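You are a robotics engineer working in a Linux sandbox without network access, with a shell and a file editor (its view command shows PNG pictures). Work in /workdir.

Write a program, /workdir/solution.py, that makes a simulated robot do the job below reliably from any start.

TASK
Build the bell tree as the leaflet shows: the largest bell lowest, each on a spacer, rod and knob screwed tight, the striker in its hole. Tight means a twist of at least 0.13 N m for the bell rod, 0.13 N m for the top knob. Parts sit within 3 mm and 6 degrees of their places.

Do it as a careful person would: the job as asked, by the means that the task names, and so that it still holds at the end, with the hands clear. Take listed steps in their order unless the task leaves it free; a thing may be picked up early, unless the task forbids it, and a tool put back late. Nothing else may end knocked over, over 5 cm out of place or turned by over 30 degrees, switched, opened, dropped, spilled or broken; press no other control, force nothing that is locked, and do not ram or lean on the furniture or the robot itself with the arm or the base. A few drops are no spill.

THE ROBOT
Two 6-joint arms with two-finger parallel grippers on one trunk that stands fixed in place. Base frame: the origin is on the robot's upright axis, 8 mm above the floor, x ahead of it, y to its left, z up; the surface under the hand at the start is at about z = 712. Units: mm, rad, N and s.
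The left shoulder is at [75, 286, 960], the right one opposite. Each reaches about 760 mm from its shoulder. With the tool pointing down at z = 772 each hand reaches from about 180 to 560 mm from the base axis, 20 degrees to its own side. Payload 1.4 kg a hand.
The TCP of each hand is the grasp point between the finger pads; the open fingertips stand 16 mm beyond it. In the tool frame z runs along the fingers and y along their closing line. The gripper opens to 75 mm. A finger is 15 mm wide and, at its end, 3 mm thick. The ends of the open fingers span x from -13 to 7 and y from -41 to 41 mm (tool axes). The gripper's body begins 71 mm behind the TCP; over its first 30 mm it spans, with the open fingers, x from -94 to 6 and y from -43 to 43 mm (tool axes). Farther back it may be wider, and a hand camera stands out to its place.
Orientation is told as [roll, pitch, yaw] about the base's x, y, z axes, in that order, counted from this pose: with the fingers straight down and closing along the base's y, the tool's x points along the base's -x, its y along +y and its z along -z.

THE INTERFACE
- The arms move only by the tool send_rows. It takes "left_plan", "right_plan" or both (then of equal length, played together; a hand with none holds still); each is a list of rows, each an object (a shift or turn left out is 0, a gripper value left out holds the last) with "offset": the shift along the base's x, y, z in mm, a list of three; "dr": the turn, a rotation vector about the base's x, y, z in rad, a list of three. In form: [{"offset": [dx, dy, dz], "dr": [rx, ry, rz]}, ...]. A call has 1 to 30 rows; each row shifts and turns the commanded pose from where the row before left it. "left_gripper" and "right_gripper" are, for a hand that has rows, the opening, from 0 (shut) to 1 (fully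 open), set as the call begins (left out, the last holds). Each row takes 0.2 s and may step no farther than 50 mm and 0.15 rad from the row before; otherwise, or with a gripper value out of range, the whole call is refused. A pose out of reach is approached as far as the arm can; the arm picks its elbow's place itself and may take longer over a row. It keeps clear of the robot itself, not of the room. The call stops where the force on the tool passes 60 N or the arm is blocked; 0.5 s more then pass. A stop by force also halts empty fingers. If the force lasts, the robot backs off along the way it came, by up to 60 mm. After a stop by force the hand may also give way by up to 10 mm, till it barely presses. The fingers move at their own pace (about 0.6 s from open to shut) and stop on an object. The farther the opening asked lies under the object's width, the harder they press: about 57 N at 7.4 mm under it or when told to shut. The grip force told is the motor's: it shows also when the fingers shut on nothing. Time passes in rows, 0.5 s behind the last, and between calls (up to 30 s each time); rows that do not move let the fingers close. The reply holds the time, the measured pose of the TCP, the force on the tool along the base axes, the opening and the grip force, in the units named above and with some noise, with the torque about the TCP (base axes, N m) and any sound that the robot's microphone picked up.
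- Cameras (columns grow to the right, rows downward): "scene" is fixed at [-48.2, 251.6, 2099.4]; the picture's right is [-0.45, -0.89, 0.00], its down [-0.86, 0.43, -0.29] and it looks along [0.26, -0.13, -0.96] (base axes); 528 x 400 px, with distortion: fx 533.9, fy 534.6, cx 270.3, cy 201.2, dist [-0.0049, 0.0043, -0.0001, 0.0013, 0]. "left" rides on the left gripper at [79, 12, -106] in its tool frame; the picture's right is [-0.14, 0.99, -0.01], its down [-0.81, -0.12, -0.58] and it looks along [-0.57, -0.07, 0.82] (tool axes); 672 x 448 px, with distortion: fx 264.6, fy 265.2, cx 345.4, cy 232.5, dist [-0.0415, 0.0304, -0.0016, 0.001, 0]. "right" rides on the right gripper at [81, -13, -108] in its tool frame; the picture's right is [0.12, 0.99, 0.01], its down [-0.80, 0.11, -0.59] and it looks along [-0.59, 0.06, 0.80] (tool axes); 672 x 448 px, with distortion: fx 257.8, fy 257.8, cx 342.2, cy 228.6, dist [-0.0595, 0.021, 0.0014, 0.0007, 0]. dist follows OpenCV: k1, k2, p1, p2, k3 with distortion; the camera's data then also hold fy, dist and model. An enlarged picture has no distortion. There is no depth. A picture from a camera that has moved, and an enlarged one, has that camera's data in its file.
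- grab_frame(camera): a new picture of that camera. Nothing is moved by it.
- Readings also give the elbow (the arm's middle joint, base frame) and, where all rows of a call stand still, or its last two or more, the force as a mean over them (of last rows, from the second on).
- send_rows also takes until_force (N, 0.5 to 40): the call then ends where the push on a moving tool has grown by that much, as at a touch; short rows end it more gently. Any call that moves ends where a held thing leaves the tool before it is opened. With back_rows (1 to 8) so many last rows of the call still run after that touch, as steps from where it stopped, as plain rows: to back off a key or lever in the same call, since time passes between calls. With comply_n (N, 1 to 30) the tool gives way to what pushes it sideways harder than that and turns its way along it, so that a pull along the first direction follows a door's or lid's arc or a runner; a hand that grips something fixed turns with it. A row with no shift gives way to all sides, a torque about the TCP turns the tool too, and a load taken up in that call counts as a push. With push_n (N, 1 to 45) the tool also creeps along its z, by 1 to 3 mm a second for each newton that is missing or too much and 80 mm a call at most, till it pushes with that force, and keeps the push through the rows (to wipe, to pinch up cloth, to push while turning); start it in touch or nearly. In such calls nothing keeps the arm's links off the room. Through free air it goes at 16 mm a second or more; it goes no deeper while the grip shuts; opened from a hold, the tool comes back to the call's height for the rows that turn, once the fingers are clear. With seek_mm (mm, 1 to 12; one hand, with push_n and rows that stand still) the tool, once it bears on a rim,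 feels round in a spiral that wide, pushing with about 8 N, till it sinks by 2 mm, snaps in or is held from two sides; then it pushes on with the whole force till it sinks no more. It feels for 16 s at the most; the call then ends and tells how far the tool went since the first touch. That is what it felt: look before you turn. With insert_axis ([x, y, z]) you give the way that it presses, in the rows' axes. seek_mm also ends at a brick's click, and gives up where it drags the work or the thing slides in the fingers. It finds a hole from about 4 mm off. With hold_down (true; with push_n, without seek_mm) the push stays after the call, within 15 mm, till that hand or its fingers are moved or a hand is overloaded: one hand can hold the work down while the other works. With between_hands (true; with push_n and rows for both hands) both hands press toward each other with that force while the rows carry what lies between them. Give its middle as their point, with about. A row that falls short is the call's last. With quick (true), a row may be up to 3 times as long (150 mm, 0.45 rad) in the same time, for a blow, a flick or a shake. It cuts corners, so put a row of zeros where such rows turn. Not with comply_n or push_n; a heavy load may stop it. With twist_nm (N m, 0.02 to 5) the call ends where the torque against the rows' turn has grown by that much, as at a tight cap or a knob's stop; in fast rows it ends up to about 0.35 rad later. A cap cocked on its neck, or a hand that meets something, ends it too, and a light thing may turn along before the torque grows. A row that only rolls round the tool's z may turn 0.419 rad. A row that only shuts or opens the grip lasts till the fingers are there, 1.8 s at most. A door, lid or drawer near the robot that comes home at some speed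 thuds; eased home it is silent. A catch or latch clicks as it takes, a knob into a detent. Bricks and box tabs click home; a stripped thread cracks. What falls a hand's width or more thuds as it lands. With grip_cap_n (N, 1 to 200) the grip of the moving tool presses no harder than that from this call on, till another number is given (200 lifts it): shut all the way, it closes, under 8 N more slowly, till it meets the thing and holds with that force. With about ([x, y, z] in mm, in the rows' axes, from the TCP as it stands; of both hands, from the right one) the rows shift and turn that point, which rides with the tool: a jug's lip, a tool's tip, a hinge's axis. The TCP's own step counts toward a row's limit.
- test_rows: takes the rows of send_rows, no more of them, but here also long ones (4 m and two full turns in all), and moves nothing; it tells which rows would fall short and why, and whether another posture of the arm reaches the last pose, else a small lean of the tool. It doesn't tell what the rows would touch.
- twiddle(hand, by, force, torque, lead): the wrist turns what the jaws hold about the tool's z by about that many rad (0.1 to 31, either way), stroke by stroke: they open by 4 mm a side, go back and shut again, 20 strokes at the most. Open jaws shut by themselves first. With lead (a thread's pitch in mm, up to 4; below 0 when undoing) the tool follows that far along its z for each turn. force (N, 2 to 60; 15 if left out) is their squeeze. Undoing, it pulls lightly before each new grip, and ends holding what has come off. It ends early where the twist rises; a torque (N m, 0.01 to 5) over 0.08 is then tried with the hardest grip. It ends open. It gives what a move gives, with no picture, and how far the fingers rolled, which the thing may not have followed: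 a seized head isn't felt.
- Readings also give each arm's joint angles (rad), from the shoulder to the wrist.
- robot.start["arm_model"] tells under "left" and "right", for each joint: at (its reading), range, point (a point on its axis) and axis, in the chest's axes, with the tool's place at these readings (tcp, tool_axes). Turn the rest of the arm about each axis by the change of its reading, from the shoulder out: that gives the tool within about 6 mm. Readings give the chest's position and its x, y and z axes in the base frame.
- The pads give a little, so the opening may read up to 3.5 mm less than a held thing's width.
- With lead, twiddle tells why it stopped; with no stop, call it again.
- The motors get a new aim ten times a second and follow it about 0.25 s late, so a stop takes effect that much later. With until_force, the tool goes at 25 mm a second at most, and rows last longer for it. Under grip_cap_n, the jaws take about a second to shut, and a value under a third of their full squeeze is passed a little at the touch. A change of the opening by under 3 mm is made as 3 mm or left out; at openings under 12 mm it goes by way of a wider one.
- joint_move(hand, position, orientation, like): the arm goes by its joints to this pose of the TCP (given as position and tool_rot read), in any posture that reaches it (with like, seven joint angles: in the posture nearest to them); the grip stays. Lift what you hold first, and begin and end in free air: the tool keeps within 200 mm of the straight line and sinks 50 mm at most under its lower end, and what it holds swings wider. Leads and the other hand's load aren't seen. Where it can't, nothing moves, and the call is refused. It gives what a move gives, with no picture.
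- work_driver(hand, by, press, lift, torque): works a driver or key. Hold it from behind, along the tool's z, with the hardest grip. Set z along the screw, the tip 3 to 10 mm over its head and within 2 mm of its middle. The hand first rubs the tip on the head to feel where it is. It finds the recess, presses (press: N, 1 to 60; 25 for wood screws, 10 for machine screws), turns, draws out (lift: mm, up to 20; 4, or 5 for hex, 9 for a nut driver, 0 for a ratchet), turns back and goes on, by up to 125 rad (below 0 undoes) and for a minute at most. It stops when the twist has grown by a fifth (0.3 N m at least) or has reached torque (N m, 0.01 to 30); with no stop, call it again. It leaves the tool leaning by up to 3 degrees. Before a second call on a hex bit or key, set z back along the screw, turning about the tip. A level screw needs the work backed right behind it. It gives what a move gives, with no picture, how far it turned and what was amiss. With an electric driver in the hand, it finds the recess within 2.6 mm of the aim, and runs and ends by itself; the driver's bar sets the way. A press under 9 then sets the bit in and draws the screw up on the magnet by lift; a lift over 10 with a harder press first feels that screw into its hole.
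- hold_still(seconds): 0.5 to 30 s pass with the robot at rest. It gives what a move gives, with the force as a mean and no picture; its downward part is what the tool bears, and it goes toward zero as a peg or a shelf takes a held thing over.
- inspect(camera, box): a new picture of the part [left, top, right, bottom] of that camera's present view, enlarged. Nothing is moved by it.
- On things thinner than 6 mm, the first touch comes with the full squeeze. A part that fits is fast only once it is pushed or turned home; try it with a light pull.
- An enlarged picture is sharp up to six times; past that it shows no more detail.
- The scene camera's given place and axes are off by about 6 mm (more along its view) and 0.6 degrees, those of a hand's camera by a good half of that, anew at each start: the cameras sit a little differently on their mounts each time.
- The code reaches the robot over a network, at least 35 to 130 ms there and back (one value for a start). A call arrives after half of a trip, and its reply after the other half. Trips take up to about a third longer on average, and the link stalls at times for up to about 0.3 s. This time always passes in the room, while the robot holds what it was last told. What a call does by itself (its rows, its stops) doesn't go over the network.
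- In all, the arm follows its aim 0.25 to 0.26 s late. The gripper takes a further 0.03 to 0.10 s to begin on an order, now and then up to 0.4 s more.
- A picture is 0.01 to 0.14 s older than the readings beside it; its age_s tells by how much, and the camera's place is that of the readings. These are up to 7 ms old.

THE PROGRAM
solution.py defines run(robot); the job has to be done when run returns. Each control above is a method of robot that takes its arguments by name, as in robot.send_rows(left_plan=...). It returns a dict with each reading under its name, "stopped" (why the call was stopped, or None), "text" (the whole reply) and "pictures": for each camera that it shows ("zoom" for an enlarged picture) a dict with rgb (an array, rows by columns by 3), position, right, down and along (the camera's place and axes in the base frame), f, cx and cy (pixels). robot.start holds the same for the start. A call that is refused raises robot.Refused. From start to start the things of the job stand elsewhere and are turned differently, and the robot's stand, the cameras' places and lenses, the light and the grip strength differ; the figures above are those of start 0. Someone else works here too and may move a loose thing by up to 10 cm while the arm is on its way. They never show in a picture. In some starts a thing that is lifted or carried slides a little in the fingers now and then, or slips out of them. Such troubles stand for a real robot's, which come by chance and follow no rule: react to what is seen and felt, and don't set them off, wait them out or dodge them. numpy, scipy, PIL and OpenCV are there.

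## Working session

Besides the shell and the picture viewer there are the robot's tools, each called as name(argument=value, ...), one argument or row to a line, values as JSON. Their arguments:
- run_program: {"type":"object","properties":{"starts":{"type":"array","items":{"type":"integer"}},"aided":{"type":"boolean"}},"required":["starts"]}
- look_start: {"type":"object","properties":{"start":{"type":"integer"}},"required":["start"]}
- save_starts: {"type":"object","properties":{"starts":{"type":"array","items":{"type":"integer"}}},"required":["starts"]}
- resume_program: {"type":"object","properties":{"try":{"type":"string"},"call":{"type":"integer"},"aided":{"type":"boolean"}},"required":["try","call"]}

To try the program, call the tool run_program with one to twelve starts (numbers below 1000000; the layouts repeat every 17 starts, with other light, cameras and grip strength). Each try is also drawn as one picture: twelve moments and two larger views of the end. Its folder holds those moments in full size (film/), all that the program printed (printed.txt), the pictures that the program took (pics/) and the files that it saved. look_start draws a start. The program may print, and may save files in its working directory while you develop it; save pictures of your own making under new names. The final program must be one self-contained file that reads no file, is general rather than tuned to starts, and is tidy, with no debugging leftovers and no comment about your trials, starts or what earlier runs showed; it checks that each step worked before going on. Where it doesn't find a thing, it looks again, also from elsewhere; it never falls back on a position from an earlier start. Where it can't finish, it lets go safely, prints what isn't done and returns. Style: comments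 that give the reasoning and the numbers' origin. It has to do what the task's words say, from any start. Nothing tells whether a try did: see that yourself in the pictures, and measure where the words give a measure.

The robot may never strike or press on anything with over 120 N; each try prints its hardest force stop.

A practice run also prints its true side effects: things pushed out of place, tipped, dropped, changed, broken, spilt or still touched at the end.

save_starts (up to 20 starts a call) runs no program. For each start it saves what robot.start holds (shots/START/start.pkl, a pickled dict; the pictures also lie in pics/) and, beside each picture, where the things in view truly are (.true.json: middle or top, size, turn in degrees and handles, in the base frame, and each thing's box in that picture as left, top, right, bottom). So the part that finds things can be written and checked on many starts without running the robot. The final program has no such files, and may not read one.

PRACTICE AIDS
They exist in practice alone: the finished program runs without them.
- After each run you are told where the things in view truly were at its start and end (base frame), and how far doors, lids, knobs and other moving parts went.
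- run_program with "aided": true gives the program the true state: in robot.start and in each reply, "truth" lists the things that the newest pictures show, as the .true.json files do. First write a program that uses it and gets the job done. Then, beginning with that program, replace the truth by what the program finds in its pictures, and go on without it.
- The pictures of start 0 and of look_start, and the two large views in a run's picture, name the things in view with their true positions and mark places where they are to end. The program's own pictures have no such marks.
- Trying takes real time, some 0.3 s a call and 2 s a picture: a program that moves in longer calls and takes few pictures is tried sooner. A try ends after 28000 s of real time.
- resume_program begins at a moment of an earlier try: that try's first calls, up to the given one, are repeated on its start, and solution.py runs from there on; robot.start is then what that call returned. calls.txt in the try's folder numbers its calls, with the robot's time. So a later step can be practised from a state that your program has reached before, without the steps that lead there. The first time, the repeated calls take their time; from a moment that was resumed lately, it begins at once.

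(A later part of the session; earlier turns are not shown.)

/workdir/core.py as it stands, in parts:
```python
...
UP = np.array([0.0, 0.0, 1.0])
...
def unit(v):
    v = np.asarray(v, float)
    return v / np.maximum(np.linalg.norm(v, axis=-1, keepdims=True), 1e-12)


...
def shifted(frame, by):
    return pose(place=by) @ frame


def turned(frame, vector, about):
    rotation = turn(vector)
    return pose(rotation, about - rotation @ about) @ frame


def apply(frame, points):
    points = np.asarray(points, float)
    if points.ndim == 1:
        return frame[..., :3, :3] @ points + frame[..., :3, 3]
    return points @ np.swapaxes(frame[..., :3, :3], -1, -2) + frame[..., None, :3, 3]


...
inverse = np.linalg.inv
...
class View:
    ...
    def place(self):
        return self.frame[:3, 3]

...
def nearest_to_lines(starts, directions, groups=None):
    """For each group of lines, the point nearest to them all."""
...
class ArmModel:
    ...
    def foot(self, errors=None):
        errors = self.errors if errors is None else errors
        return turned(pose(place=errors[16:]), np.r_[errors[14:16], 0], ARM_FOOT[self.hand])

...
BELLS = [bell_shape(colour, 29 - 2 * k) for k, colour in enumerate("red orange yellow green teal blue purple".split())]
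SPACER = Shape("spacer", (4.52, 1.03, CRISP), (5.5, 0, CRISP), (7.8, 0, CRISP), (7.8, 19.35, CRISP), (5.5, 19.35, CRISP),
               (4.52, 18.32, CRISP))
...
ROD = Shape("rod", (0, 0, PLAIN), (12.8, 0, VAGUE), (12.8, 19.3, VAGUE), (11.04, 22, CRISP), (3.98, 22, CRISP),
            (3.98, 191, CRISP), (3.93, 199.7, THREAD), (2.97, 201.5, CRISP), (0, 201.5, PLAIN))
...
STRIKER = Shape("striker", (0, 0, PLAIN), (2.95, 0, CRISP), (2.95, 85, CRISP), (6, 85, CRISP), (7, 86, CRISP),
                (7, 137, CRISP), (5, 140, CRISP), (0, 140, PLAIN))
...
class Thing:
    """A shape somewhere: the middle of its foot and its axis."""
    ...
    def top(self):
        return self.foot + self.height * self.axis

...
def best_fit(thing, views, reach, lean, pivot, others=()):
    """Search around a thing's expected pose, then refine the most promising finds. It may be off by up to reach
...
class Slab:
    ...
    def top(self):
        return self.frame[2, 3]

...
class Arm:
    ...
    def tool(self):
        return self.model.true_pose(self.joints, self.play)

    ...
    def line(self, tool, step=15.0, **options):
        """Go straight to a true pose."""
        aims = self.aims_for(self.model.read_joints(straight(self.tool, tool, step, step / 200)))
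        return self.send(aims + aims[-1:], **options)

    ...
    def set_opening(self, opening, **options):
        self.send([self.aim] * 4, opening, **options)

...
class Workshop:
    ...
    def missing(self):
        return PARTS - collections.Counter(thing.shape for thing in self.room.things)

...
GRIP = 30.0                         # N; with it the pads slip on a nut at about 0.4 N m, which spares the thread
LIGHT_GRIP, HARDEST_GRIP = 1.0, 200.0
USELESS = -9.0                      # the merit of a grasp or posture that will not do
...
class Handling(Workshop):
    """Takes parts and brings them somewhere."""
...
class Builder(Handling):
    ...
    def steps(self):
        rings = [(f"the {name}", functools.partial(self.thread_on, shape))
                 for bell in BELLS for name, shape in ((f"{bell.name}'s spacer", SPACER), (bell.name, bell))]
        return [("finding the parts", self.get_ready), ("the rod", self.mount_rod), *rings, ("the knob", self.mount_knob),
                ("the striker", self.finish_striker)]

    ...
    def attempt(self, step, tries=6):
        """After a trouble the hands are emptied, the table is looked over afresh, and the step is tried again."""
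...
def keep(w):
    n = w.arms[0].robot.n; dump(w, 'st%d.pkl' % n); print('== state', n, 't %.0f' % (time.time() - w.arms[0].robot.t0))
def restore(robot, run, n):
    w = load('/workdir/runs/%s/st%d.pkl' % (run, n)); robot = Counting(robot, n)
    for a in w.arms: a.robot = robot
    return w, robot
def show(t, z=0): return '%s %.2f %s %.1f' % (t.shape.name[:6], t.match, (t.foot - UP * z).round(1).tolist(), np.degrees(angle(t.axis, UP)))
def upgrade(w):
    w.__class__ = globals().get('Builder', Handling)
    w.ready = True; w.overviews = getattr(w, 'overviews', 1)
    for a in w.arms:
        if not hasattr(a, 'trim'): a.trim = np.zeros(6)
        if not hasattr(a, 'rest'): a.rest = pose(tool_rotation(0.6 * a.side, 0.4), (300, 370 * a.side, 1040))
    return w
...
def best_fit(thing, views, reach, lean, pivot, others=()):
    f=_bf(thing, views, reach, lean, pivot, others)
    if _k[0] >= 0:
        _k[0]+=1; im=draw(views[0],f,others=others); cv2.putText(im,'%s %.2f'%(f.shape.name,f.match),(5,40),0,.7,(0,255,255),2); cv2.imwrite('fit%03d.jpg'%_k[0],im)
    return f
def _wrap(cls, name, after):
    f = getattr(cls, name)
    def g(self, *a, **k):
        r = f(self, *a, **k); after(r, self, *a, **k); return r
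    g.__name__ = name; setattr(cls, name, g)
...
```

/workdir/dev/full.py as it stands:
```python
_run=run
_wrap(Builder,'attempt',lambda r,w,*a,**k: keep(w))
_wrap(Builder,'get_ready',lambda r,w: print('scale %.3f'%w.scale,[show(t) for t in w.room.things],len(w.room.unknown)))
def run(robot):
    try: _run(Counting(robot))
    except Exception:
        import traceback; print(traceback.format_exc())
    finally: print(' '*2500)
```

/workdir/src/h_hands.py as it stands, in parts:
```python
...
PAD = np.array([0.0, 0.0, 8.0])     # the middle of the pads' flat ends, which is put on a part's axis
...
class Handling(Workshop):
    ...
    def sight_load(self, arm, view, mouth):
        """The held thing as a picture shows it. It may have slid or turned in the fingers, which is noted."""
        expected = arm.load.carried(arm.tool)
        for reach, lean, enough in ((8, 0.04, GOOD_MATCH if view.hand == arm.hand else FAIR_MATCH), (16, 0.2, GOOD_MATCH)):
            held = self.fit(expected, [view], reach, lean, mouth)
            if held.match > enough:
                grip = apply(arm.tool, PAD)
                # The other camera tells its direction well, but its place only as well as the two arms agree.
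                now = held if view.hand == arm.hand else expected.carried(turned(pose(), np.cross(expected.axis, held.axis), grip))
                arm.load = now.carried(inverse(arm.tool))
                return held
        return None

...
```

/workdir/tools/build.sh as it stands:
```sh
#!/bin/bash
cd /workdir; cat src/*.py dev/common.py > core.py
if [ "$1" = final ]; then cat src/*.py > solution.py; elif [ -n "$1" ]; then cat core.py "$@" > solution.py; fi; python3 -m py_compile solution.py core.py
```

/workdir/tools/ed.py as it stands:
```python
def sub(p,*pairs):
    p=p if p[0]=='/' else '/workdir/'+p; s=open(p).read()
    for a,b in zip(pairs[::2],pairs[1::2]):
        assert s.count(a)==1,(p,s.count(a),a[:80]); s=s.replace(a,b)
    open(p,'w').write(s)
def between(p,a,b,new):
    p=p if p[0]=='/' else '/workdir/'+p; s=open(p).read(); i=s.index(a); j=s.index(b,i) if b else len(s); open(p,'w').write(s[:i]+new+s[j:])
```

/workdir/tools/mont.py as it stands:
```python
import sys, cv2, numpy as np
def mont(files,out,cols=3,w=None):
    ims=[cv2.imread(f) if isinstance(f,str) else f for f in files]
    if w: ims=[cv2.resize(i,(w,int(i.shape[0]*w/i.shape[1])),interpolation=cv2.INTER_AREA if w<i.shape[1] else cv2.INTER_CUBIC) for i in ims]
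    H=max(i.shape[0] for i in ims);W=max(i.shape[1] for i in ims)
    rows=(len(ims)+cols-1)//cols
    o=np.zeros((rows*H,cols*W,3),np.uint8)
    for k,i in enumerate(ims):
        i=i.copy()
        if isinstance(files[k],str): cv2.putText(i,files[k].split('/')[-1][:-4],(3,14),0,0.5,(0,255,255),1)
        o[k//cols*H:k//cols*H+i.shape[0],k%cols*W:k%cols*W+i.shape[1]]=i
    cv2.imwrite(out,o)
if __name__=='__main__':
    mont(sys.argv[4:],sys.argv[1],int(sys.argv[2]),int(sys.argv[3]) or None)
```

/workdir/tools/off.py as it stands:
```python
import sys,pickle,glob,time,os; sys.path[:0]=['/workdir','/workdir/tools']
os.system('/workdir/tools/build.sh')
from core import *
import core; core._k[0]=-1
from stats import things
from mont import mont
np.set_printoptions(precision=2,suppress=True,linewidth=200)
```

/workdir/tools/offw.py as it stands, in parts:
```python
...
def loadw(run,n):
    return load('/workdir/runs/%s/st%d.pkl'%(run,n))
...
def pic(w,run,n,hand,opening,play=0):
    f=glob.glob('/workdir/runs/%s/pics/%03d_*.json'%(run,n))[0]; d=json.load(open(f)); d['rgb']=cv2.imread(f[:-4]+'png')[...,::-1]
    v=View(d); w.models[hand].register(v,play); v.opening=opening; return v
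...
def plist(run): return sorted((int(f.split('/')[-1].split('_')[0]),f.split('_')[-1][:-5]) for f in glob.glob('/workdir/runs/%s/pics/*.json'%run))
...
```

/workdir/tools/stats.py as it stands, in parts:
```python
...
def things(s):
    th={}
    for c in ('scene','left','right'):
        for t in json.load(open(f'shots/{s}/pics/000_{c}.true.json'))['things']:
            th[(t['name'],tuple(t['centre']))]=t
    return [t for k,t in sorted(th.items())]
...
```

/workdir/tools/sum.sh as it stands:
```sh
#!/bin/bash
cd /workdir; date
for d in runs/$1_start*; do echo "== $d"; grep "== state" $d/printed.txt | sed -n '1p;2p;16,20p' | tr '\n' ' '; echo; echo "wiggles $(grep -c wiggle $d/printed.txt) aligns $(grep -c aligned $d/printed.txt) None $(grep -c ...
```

```bash
cd /workdir && sed -i 's/^LIGHT_GRIP, HARDEST_GRIP = 1.0, 200.0/LIGHT_GRIP, HARDEST_GRIP = 1.0, 100.0/' src/h_hands.py && sed -n '133,153p' runs/040_start111/printed.txt | cut -c1-200; grep None runs/040_start111/printed.txt; ls runs/040_start111/film; python3 -c "
import cv2; im=cv2.imread('/workdir/runs/040_start111/film.png'); print(im.shape); h=im.shape[0]; cv2.imwrite('/workdir/my/a.png',im[int(h*.6):])"
```

```text
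   seated True 0.47 [ 1.44 -0.04  0.11] 0.4 f171
== state 674 t 2413
#680 striker True strike 0.76 [511.0, -292.2, 723.6] 5.3 f172
#680 grip strike 0.76 [511.0, -292.2, 723.6] 5.3 right merit 5.4 tilt 40 open 25
  held -1.1 [61.61  0.   81.59]
    l 0.87 0.77 [ 3.3 -4.1 13.1] 3.7    r 0.86 0.78 [ 1.5 -1.5 14.9] 6.5 f178
    l 0.50 0.44 None 5.4    r 0.82 0.77 [-0.2 -1.5 16.2] 5.2 f182
    l 0.85 0.77 [ 0.9  0.8 10.4] 4.0    r 0.85 0.78 [-0.1  0.7 13. ] 2.2 f186
    l 0.86 0.77 [ 1.2 -1.9  9.6] 4.3    r 0.85 0.77 [ 0.3 -2.5 12.3] 1.4 f190
    l 0.86 0.77 [ 2.1 -2.8 10.8] 3.2    r 0.83 0.77 [-0.2 -3.6 16.7] 2.9 f194
   aligned [-0.05 -1.3  14.15] top [-1.9  -2.46  1.87]
   wiggle 0.35 [ 3.43 -0.1   3.3 ]
   wiggle 0.6 [ 4.17 -0.26  3.04]
    l 0.85 0.76 [2.7 2.5 8.7] 4.5    r 0.86 0.78 [ 1.7  2.4 11.2] 4.3 f198
    l 0.85 0.77 [-0.7 -1.1 11.2] 5.1    r 0.84 0.77 [-1.6 -2.1 14.2] 2.3 f202
    l 0.86 0.76 [ 2.7 -2.5 10.6] 3.0    r 0.83 0.78 [ 0.2 -3.4 16.8] 2.5 f206
    l 0.86 0.76 [ 4.4 -3.1 10.6] 1.2    r 0.85 0.77 [ 2.  -4.2 16.5] 0.7 f210
    l 0.86 0.77 [ 2.2 -2.7 10.6] 1.8    r 0.84 0.77 [-0.2 -3.6 16.4] 0.9 f214
   aligned [ 0.07 -1.11 13.77] top [-2.19 -2.49  2.15]
   in [ 0.76 -0.01 -7.62]
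#807 stood strike 0.77 [471.9, -79.8, 728.1] 0.5 f215
    l 0.50 0.44 None 5.4    r 0.82 0.77 [-0.2 -1.5 16.2] 5.2 f182
00_0s.png
01_38s.png
02_87s.png
03_140s.png
04_213s.png
05_364s.png
06_517s.png
07_803s.png
08_946s.png
09_1106s.png
10_1366s.png
11_1586s.png
(1000, 1280, 3)
```

View /workdir/my/a.png

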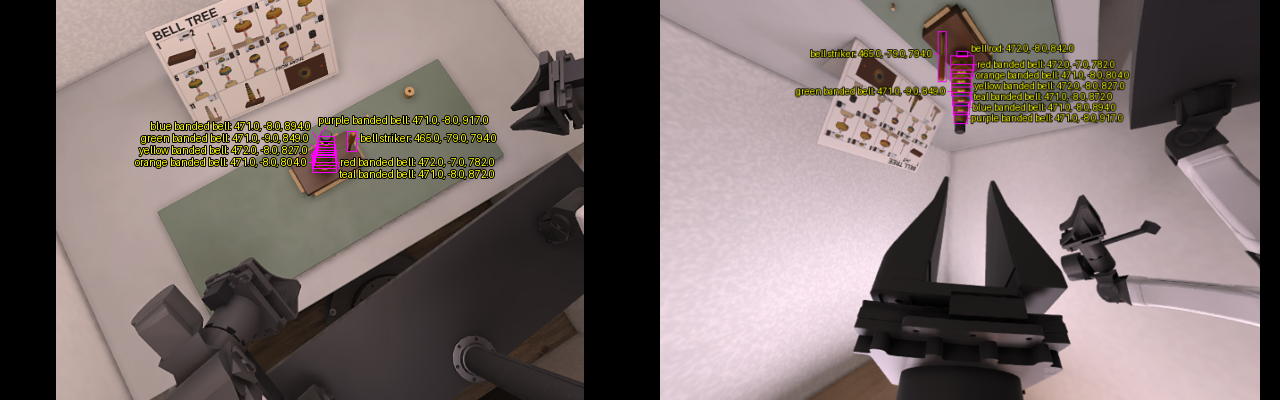

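```bash
cd /workdir && python3 tools/mont.py my/a.png 4 420 runs/040_start111/fit{171,175,178,179,182,183,191,194}.jpg; cat > tools/t1.py <<'E'
from offw import *
run='040_start111'
w=loadw(run,674); w.room.things=[t for t in w.room.things if t.shape is not STRIKER]
ns=[n for n,k in plist(run)][-24:-4]
for a,b in zip(ns[::2],ns[1::2]):
    vs=[pic(w,run,a,'left',40),pic(w,run,b,'right',12)]
    st=Thing(STRIKER,w.hole.top+[1,0,13],UP,w.scale)
    hs=[best_fit(st,[v],8,.06,0,[]) for v in vs]; ho=[best_fit(w.hole,[v],8,.004,1,[h]) for v,h in zip(vs,hs)]
    hp=[v.place+(h.top-v.place)*(w.hole.top[2]-v.place[2])/(h.top[2]-v.place[2]) for v,h in zip(vs,ho)]
    tip=nearest_to_lines(np.array([v.place-p for v,p in zip(vs,hp)]),unit([h.foot-v.place for v,h in zip(vs,hs)]))[0]
    ax=unit(np.cross(*[np.cross(h.axis,h.middle-v.place) for v,h in zip(vs,hs)])); ax*=np.sign(ax[2])
    T=vs[1].tool
    print(a,'hole L',(hp[0]-w.hole.top)[:2].round(1),'R',(hp[1]-w.hole.top)[:2].round(1),'tip',tip.round(1),'lean',np.degrees(ax[:2]).round(1),'in tool',apply(inverse(T),tip+hp[1]).round(1),np.degrees(ax@T[:3,:3]).round(1))
print([ (v.place-w.hole.top).round() for v in vs])
E
python3 tools/t1.py
```

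```text
758 hole L [-3.1 -2.9] R [-2.4  0.2] tip [ 1.4 -2.6 16. ] lean [ 0.  -0.1] in tool [61.4 -0.  77.4] [-36.3   0.1 -44.4]
768 hole L [-3.2 -2.9] R [-2.3 -0.1] tip [-0.1  0.4 13.9] lean [0.2 6.5] in tool [61.3 -0.  78. ] [-36.2   0.1 -44.4]
775 hole L [-3.1 -2.9] R [-1.7 -1. ] tip [-0.   1.6 12.1] lean [0.1 1.5] in tool [61.4 -0.  77.5] [-36.2   0.1 -44.4]
784 hole L [-3.2 -2.8] R [-1.4 -1.4] tip [ 0.4 -1.3 10.9] lean [0.1 4. ] in tool [61.4 -0.  77.4] [-36.2   0.1 -44.4]
792 hole L [-3.2 -2.8] R [-1.7 -0.8] tip [-0.1 -1.1 14. ] lean [0.1 2.8] in tool [61.4 -0.1 77.5] [-36.2   0.1 -44.4]
812 hole L [-3.2 -2.9] R [-1.9 -0.4] tip [ 1.8  3.3 10.3] lean [-0.   0.2] in tool [61.4 -0.  77.6] [-36.3   0.1 -44.3]
822 hole L [-3.2 -2.8] R [-1.9  0. ] tip [-1.4 -0.5 12.4] lean [0.6 4.6] in tool [61.4 -0.  77.7] [-36.2   0.1 -44.4]
831 hole L [-3.2 -2.9] R [-1.6 -0.7] tip [ 0.4 -0.6 14. ] lean [0.1 2.4] in tool [61.4 -0.  77.5] [-36.2   0.1 -44.4]
840 hole L [-3.1 -2.9] R [-2.2  0.2] tip [ 2.2 -1.4 13.8] lean [-0.3  0.3] in tool [61.4 -0.  77.6] [-36.3   0.1 -44.4]
846 hole L [-3.1 -2.9] R [-2.4  0.5] tip [ 0.  -1.  13.8] lean [0.1 1.3] in tool [61.4 -0.1 77.4] [-36.2   0.1 -44.4]
[array([-202.,  162.,  321.]), array([ -13., -128.,  144.])]
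```

View /workdir/my/a.png

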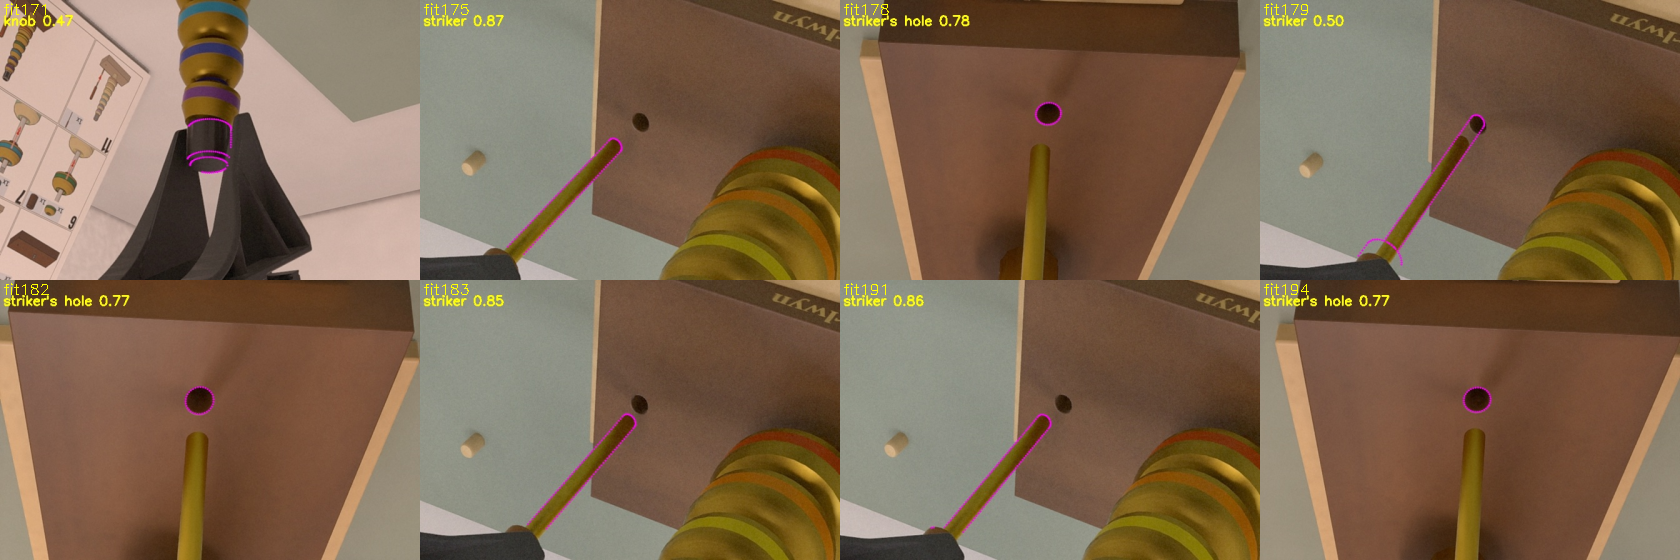

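```bash
cd /workdir && cat > tools/p.py <<'E'
from ed import *
sub('src/h_hands.py','''                grip = apply(arm.tool, PAD)
                # The other camera''','''                if held.shape is STRIKER:       # its thin shaft tells nothing of depth, only the plane that it lies in
                    ray, across = unit([held.foot - view.place, np.cross(held.axis, held.foot - view.place)])
                    held.foot += ray * (ray @ (expected.foot - held.foot))
                    held.axis = unit(expected.axis - across * (across @ expected.axis))
                grip = apply(arm.tool, PAD)
                # The other camera''')
E
cd tools && python3 p.py && cd .. && tools/build.sh dev/full.py; grep -n "HARDEST_GRIP" src/*.py | cut -c1-170
```

```text
src/h_hands.py:14:LIGHT_GRIP, HARDEST_GRIP = 1.0, 100.0
src/i_build.py:148:            self.screw_on(ROD, self.stud, self.stud.foot, SIDE_ON + 0.05, 0.5, 0.12, HARDEST_GRIP)
```

run_program(
  starts=[120,108],
)

```text
start 120: the program ran to its end; ended at 1898 s after 889 calls; force stops 0; side effects: none; picture: runs/041_start120/film.png
truly, at the start (base frame, mm): wooden spacer middle [344.0, -176.0, 733.0], turned -25.0 degrees; red banded bell middle [353.0, 400.0, 732.0], turned -84.0 degrees; wooden spacer middle [350.0, -262.0, 733.0], turned 52.0 degrees; orange banded bell middle [215.0, 142.0, 732.0], turned -12.0 degrees; wooden spacer middle [305.0, -3.0, 733.0], turned 106.0 degrees; yellow banded bell middle [419.0, 488.0, 732.0], turned -84.0 degrees; wooden spacer middle [378.0, -23.0, 733.0], turned 122.0 degrees; green banded bell middle [202.0, 248.0, 732.0], turned 107.0 degrees; wooden spacer middle [509.0, -9.0, 733.0], turned 50.0 degrees; teal banded bell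 middle [551.0, 103.0, 719.0], turned -35.0 degrees; wooden spacer middle [306.0, -117.0, 733.0], turned 142.0 degrees; blue banded bell middle [273.0, 537.0, 726.0], turned -92.0 degrees; wooden spacer middle [458.0, -183.0, 733.0], turned -120.0 degrees; purple banded bell middle [428.0, 560.0, 719.0], turned 59.0 degrees; bell striker middle [500.0, -140.0, 789.0], turned -84.0 degrees; bell rod middle [474.0, -7.0, 818.0], turned 53.0 degrees
truly, at the end (base frame, mm): wooden spacer middle [411.0, 133.0, 821.0], turned 3.0 degrees; red banded bell middle [411.0, 133.0, 780.0], turned -113.0 degrees; wooden spacer middle [411.0, 134.0, 843.0], turned 98.0 degrees; orange banded bell middle [411.0, 134.0, 802.0], turned 40.0 degrees; wooden spacer middle [411.0, 133.0, 798.0], turned 133.0 degrees; yellow banded bell middle [410.0, 134.0, 825.0], turned -135.0 degrees; wooden spacer middle [411.0, 134.0, 865.0], turned 137.0 degrees; green banded bell middle [410.0, 134.0, 847.0], turned 62.0 degrees; wooden spacer middle [410.0, 133.0, 910.0], turned 47.0 degrees; teal banded bell middle [410.0, 134.0, 869.0], turned -36.0 degrees; wooden spacer middle [411.0, 134.0, 776.0], turned 134.0 degrees; blue banded bell middle [410.0, 133.0, 892.0], turned 177.0 degrees; wooden spacer middle [411.0, 134.0, 887.0], turned -83.0 degrees; purple banded bell middle [410.0, 133.0, 914.0], turned -53.0 degrees; bell striker middle [418.0, 64.0, 793.0], turned -3.0 degrees; bell rod middle [411.0, 134.0, 840.0], turned -91.0 degrees

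start 108: the program ran to its end; ended at 1646 s after 849 calls; force stops 0; side effects: none; picture: runs/041_start108/film.png
truly, at the start (base frame, mm): wooden spacer middle [392.0, -340.0, 744.0], turned -69.0 degrees; red banded bell middle [259.0, 221.0, 740.0], turned 154.0 degrees; wooden spacer middle [430.0, -144.0, 744.0], turned 80.0 degrees; orange banded bell middle [275.0, 308.0, 744.0], turned 77.0 degrees; wooden spacer middle [454.0, -346.0, 744.0], turned -115.0 degrees; yellow banded bell middle [508.0, 393.0, 744.0], turned -89.0 degrees; wooden spacer middle [580.0, -31.0, 731.0], turned 94.0 degrees; green banded bell middle [442.0, 151.0, 744.0], turned -56.0 degrees; wooden spacer middle [323.0, -70.0, 744.0], turned -131.0 degrees; teal banded bell middle [596.0, 307.0, 731.0], turned -160.0 degrees; wooden spacer middle [513.0, -319.0, 744.0], turned -64.0 degrees; blue banded bell middle [434.0, 464.0, 731.0], turned 177.0 degrees; wooden spacer middle [397.0, -135.0, 744.0], turned -107.0 degrees; purple banded bell middle [506.0, 474.0, 731.0], turned 178.0 degrees; bell striker middle [532.0, -235.0, 800.0], turned -89.0 degrees; bell rod middle [524.0, -89.0, 829.0], turned -112.0 degrees
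truly, at the end (base frame, mm): wooden spacer middle [469.0, 44.0, 809.0], turned -25.0 degrees; red banded bell middle [468.0, 44.0, 791.0], turned 43.0 degrees; wooden spacer middle [470.0, 45.0, 854.0], turned 92.0 degrees; orange banded bell middle [469.0, 45.0, 814.0], turned -14.0 degrees; wooden spacer middle [469.0, 44.0, 876.0], turned -82.0 degrees; yellow banded bell middle [469.0, 45.0, 836.0], turned -134.0 degrees; wooden spacer middle [470.0, 44.0, 920.0], turned 135.0 degrees; green banded bell middle [470.0, 44.0, 858.0], turned -18.0 degrees; wooden spacer middle [469.0, 45.0, 787.0], turned -139.0 degrees; teal banded bell middle [469.0, 44.0, 880.0], turned 169.0 degrees; wooden spacer middle [470.0, 45.0, 898.0], turned -30.0 degrees; blue banded bell middle [470.0, 45.0, 902.0], turned 72.0 degrees; wooden spacer middle [470.0, 45.0, 832.0], turned -101.0 degrees; purple banded bell middle [470.0, 45.0, 924.0], turned 117.0 degrees; bell striker middle [469.0, -26.0, 804.0], turned -22.0 degrees; bell rod middle [469.0, 44.0, 851.0], turned 49.0 degrees
```

```bash
cd /workdir && tools/sum.sh 041
```

```text
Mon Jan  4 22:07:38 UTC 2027
== runs/041_start108
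== state 146 t 277 == state 226 t 652 == state 611 t 1566 == state 668 t 2255 == state 848 t 3130 
wiggles 6 aligns 18 None 1
10: 0.03/1.2 0.09 -0.02 0.06 0.01 -0.01 0.05 -0.00 0.02 0.05 -0.01 0.04 -0.01 0.01 0.19 0.01/0.2 -> True
11: 0.26/1.0 0.03/0.2 -> True
131: 0.04/1.2 0.05 0.02 0.01 -0.02 -0.01 0.06 0.03 0.01 -0.03 0.02 0.09 0.08 0.03 0.61 0.06/0.2 -> True
134:#674 striker True strike 0.77 [523.7, -231.5, 736.9] 4.6 f156
145:#730 stood strike 0.78 [464.5, -26.3, 739.1] 0.4 f172
146:#735 striker True strike 0.66 [463.6, -27.2, 740.4] 5.6 f173
150:#778 stood strike 0.78 [464.4, -25.1, 739.4] 0.6 f179
151:#783 striker True strike 0.74 [465.9, -24.6, 740.1] 6.9 f180
153:#812 stood strike 0.84 [464.4, -26.1, 739.9] 0.2 f185
154:#817 striker True strike 0.73 [463.8, -26.5, 740.4] 4.9 f186
158:#843 stood strike 0.79 [464.4, -26.5, 740.5] 0.6 f190
159:#848 striker True strike 0.74 [463.9, -26.6, 739.8] 0.4 f191
161:The bell tree is built: rod and knob are tight, and the striker stands in its hole.
== runs/041_start120
== state 147 t 290 == state 229 t 740 == state 688 t 1872 == state 742 t 2786 == state 888 t 3559 
wiggles 4 aligns 18 None 0
9: -0.04/1.2 0.02 0.01 0.03 0.03 -0.01 0.03 0.03 0.03 -0.00 -0.02 0.00 0.02 0.07 0.01 0.02 -> False
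10: 0.07/1.1 0.25 0.02/0.2 -> True
13:  look False spacer 0.81 [301.6, 6.0, 723.3] 0.7 f15
14:Trying again: the spacer is no longer where it was.
15:   seated False 0.26 [ 4.    3.61 -2.43] 11.2 f16
42:#396 put orange 0.00 [321.9, -81.2, 721.8] 0.0
78:#520 put green  0.00 [411.8, 417.5, 721.8] 0.0
136: 0.06/1.2 0.04 0.07 0.02 0.04 0.01 0.03 0.02 0.03 0.05 -0.04 -0.02 -0.00 0.46 0.03/0.2 -> True
139:#747 striker True strike 0.72 [496.8, -125.3, 721.3] 4.6 f151
151:#818 stood strike 0.72 [412.4, 74.4, 724.3] 0.6 f171
152:#823 striker True strike 0.70 [413.7, 76.0, 725.9] 1.4 f172
154:#847 stood strike 0.86 [412.0, 76.5, 723.4] 0.2 f176
155:#852 striker True strike 0.69 [412.5, 77.6, 724.7] 6.7 f177
157:#883 stood strike 0.86 [413.3, 77.5, 723.7] 0.6 f182
158:#888 striker True strike 0.75 [414.7, 77.6, 723.8] 0.1 f183
160:The bell tree is built: rod and knob are tight, and the striker stands in its hole.
```

```bash
cd /workdir; cat > dev/e11.py <<'E'
def run(robot):
    w,robot=restore(robot,'041_start108',146); upgrade(w)
    todo={ROD:20,SPACER:170,BELLS[0]:170,STRIKER:20}
    pick=Handling.pick
    def p(w,thing,grasp):
        arm=pick(w,thing,grasp)
        if thing.shape in todo:
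            up=todo.pop(thing.shape); way=np.array([-35 if thing.foot[0]>400 else 50,0,0])
            arm.line(shifted(arm.tool,way+up*UP)); print('DROP',thing.shape.name)
            arm.line(turned(shifted(arm.tool,way),[.3*thing.slender,0,0],arm.tool[:3,3]),25); arm.line(shifted(arm.tool,way/2),8,opening=arm.opening+12); arm.set_opening(0)
        return arm
    Handling.pick=p
    _wrap(Workshop,'survey_again',lambda r,w: (print('SURVEY',[show(t) for t in w.room.things[-2:]],[s.name for s in w.missing()],[(s.frame[:3,3].round().tolist(),s.half[0].round()) for s in w.room.unknown]),keep(w)))
    st=w.steps()
    for _,s in [st[1],st[2],st[3],('',w.seat_striker)]:
        try: w.attempt(s,3); keep(w)
        except Exception:
            import traceback; print(traceback.format_exc()[-600:])
    print(' '*2500)
E
tools/build.sh dev/e11.py
```

```text
(no output)
```

resume_program(
  try="041_start108",
  call=146,
)

```text
start 108: the simulator could not run this start; take another
```

```bash
cd /workdir; cut -c1-330 runs/042_start108/printed.txt | head -90
```

```text
#146 grip rod 0.93 [518.4, -87.6, 735.5] 0.0 right merit 6.0 tilt 65 open 19
  held -0.6 [65.89  0.   40.57]
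DROP rod
   #161 stopped in row 7 (right hand): the held thing left the tool; the commanded pose is now the measured one
Trying again: the rod has slipped out of the fingers.
SURVEY ['stud 0.88 [463.4, 44.3, 760.1] 0.0', 'rod 0.82 [502.1, -126.8, 748.9] 91.9'] [] []
== state 229 t 127
   seated False 0.11 [7.61 2.27 1.56] 1.0 f4
#235 grip rod 0.82 [502.1, -126.8, 748.9] 91.9 right merit 2.8 tilt 117 open 19
  held -0.9 [ 68.95   0.   -24.99]
#251 put rod 0.00 [326.6, -309.2, 750.0] 90.0
#251 grip rod 0.00 [326.6, -309.2, 750.0] 90.0 right merit 4.6 tilt 70 open 19
  look True rod 0.61 [322.9, -308.1, 761.5] 95.5 f7
  look False rod 0.61 [322.9, -308.1, 761.5] 95.5 f8
  held -1.2 [72.77  0.   26.31]
    l 0.81 0.78 [ 7.2  8.4 14.4] 2.5    r 0.67 0.77 [ 5.7  6.4 13.8] 1.6 f12
    l 0.79 0.70 [ 0.7 -0.9 11.5] 4.1    r 0.68 0.68 [ 0.1  0.  11.5] 0.2 f16
   aligned [ 0.11 -0.27 11.78] top [ 3.09  2.3  -1.48]
   in [ 0.46 -0.29 -2.37]
 0.01/1.0 0.02 0.04 0.02 0.01 0.03 0.06 0.05 0.01 0.02 0.01 -0.02 0.05 0.04 0.06 0.01 0.05 0.02 0.01 0.00 -> False
 -0.01/1.2 0.02 -0.01 -0.02 0.04 0.03 0.03 0.01 0.01 0.05 0.01 0.02 -0.04 0.13 0.32 0.04/0.2 -> True
== state 354 t 720
#354 grip spacer 0.89 [317.7, -70.1, 739.6] 0.4 right merit 4.9 tilt 50 open 27
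  look True spacer 0.59 [319.8, -68.0, 734.7] 1.1 f19
  held -0.8 [12.46  0.   16.55]
DROP spacer
   #367 heard: thud
Trying again: the spacer has slipped out of the fingers.
SURVEY ['spacer 0.85 [418.5, -65.8, 738.7] 0.5', 'knob 0.82 [290.2, 76.6, 736.2] 0.3'] [] []
== state 439 t 841
   seated False 0.10 [ 0.07 -5.4   5.99] 2.0 f20
#443 grip spacer 0.84 [386.5, -339.5, 739.3] 0.4 right merit 4.4 tilt 55 open 27
  held -0.9 [13.55 -0.   15.56]
    l 0.69 0.73 [-0.4 -1.2 16.8] 0.8    r 0.86 0.69 [-4.5 -4.2 17.4] 1.1 f26
   aligned [-0.82 -0.92 16.59] top [-2.06 -1.14 -1.95]
```

```bash
cd /workdir && ls runs/042_start108 | tr '\n' ' '; tail -3 runs/042_start108/calls.txt; ls -la --time-style=full-iso runs/042_start108 | tail -8; df -h /workdir | tail -1; free -g | head -2; python3 tools/mont.py my/a.png 4 420 runs/042_start108/fit0{05,06,07,08,09,11,13,15,17,18,19,23}.jpg
```

```text
fit001.jpg fit002.jpg fit003.jpg fit004.jpg fit005.jpg fit006.jpg fit007.jpg fit008.jpg fit009.jpg fit010.jpg fit011.jpg fit012.jpg fit013.jpg fit014.jpg fit015.jpg fit016.jpg fit017.jpg fit018.jpg fit019.jpg fit020.jpg fit021.jpg fit022.jpg fit023.jpg fit024.jpg fit025.jpg fit026.jpg pics printed.txt solution.py st229.pkl st354.pkl st439.pkl -rw-r--r--  1 agent agent   74474 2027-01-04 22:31:10.864157511 +0000 fit025.jpg
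-rw-r--r--  1 agent agent   75018 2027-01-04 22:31:11.067895427 +0000 fit026.jpg
drwxr-xr-x  2 agent agent    4096 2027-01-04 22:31:10.732413287 +0000 pics
-rw-r--r--  1 agent agent    1948 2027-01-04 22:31:11.067895427 +0000 printed.txt
-rw-r--r--  1 agent agent  125755 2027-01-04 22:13:49.403621171 +0000 solution.py
-rw-r--r--  1 agent agent 1819826 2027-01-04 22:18:44.374421880 +0000 st229.pkl
-rw-r--r--  1 agent agent 1819806 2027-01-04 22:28:37.210925100 +0000 st354.pkl
-rw-r--r--  1 agent agent 1819816 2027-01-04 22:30:37.783020595 +0000 st439.pkl
/dev/vda        252G  5.0G   77G   7% /
               total        used        free      shared  buff/cache   available
Mem:               3           0           3           0           0           3tail: cannot open 'runs/042_start108/calls.txt' for reading: No such file or directory
```

View /workdir/my/a.png

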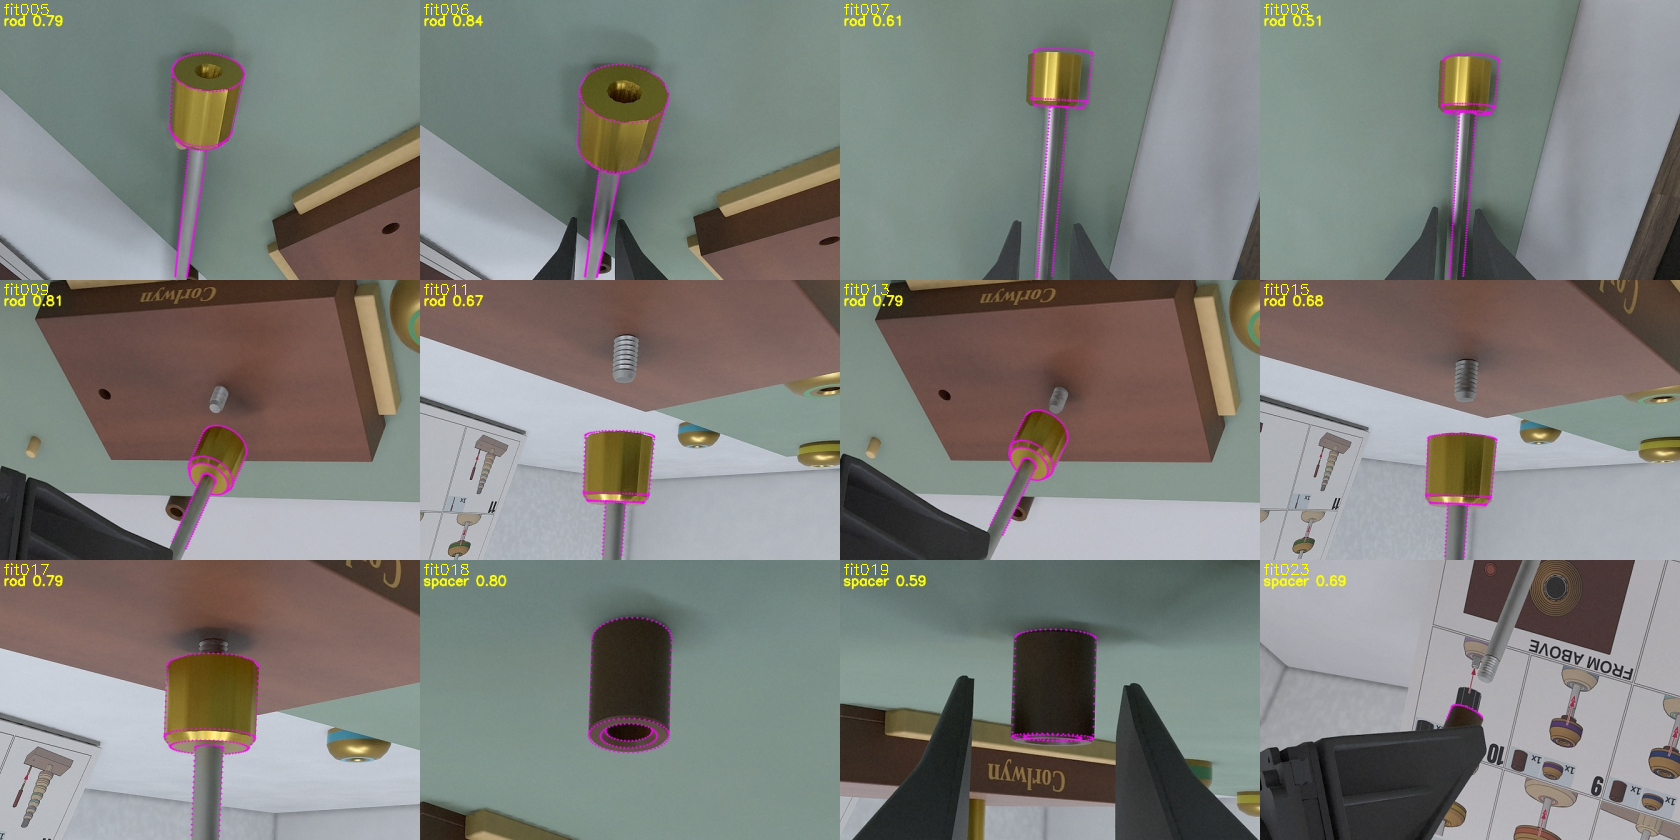

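```bash
cd /workdir && wc -l src/*.py && cat tools/build.sh && cat tools/sum.sh
```

```text
   162 src/a_geom.py
    77 src/b_view.py
   207 src/c_calib.py
   349 src/d_shape.py
   178 src/e_survey.py
   284 src/f_arm.py
   269 src/g_find.py
   326 src/h_hands.py
   277 src/i_build.py
  2129 total
#!/bin/bash
cd /workdir; cat src/*.py dev/common.py > core.py
if [ "$1" = final ]; then cat src/*.py > solution.py; elif [ -n "$1" ]; then cat core.py "$@" > solution.py; fi; python3 -m py_compile solution.py core.py
#!/bin/bash
cd /workdir; date
for d in runs/$1_start*; do echo "== $d"; grep "== state" $d/printed.txt | sed -n '1p;2p;16,20p' | tr '\n' ' '; echo; echo "wiggles $(grep -c wiggle $d/printed.txt) aligns $(grep -c aligned $d/printed.txt) None $(grep -c None $d/printed.txt)"; grep -n "Trying\|Giving\|built\|cleared\|Error\|striker [TF]\|stood\| put \|^   #\|-> \|look False\|seated False" $d/printed.txt | grep -v "thud" | cut -c1-190; done
```

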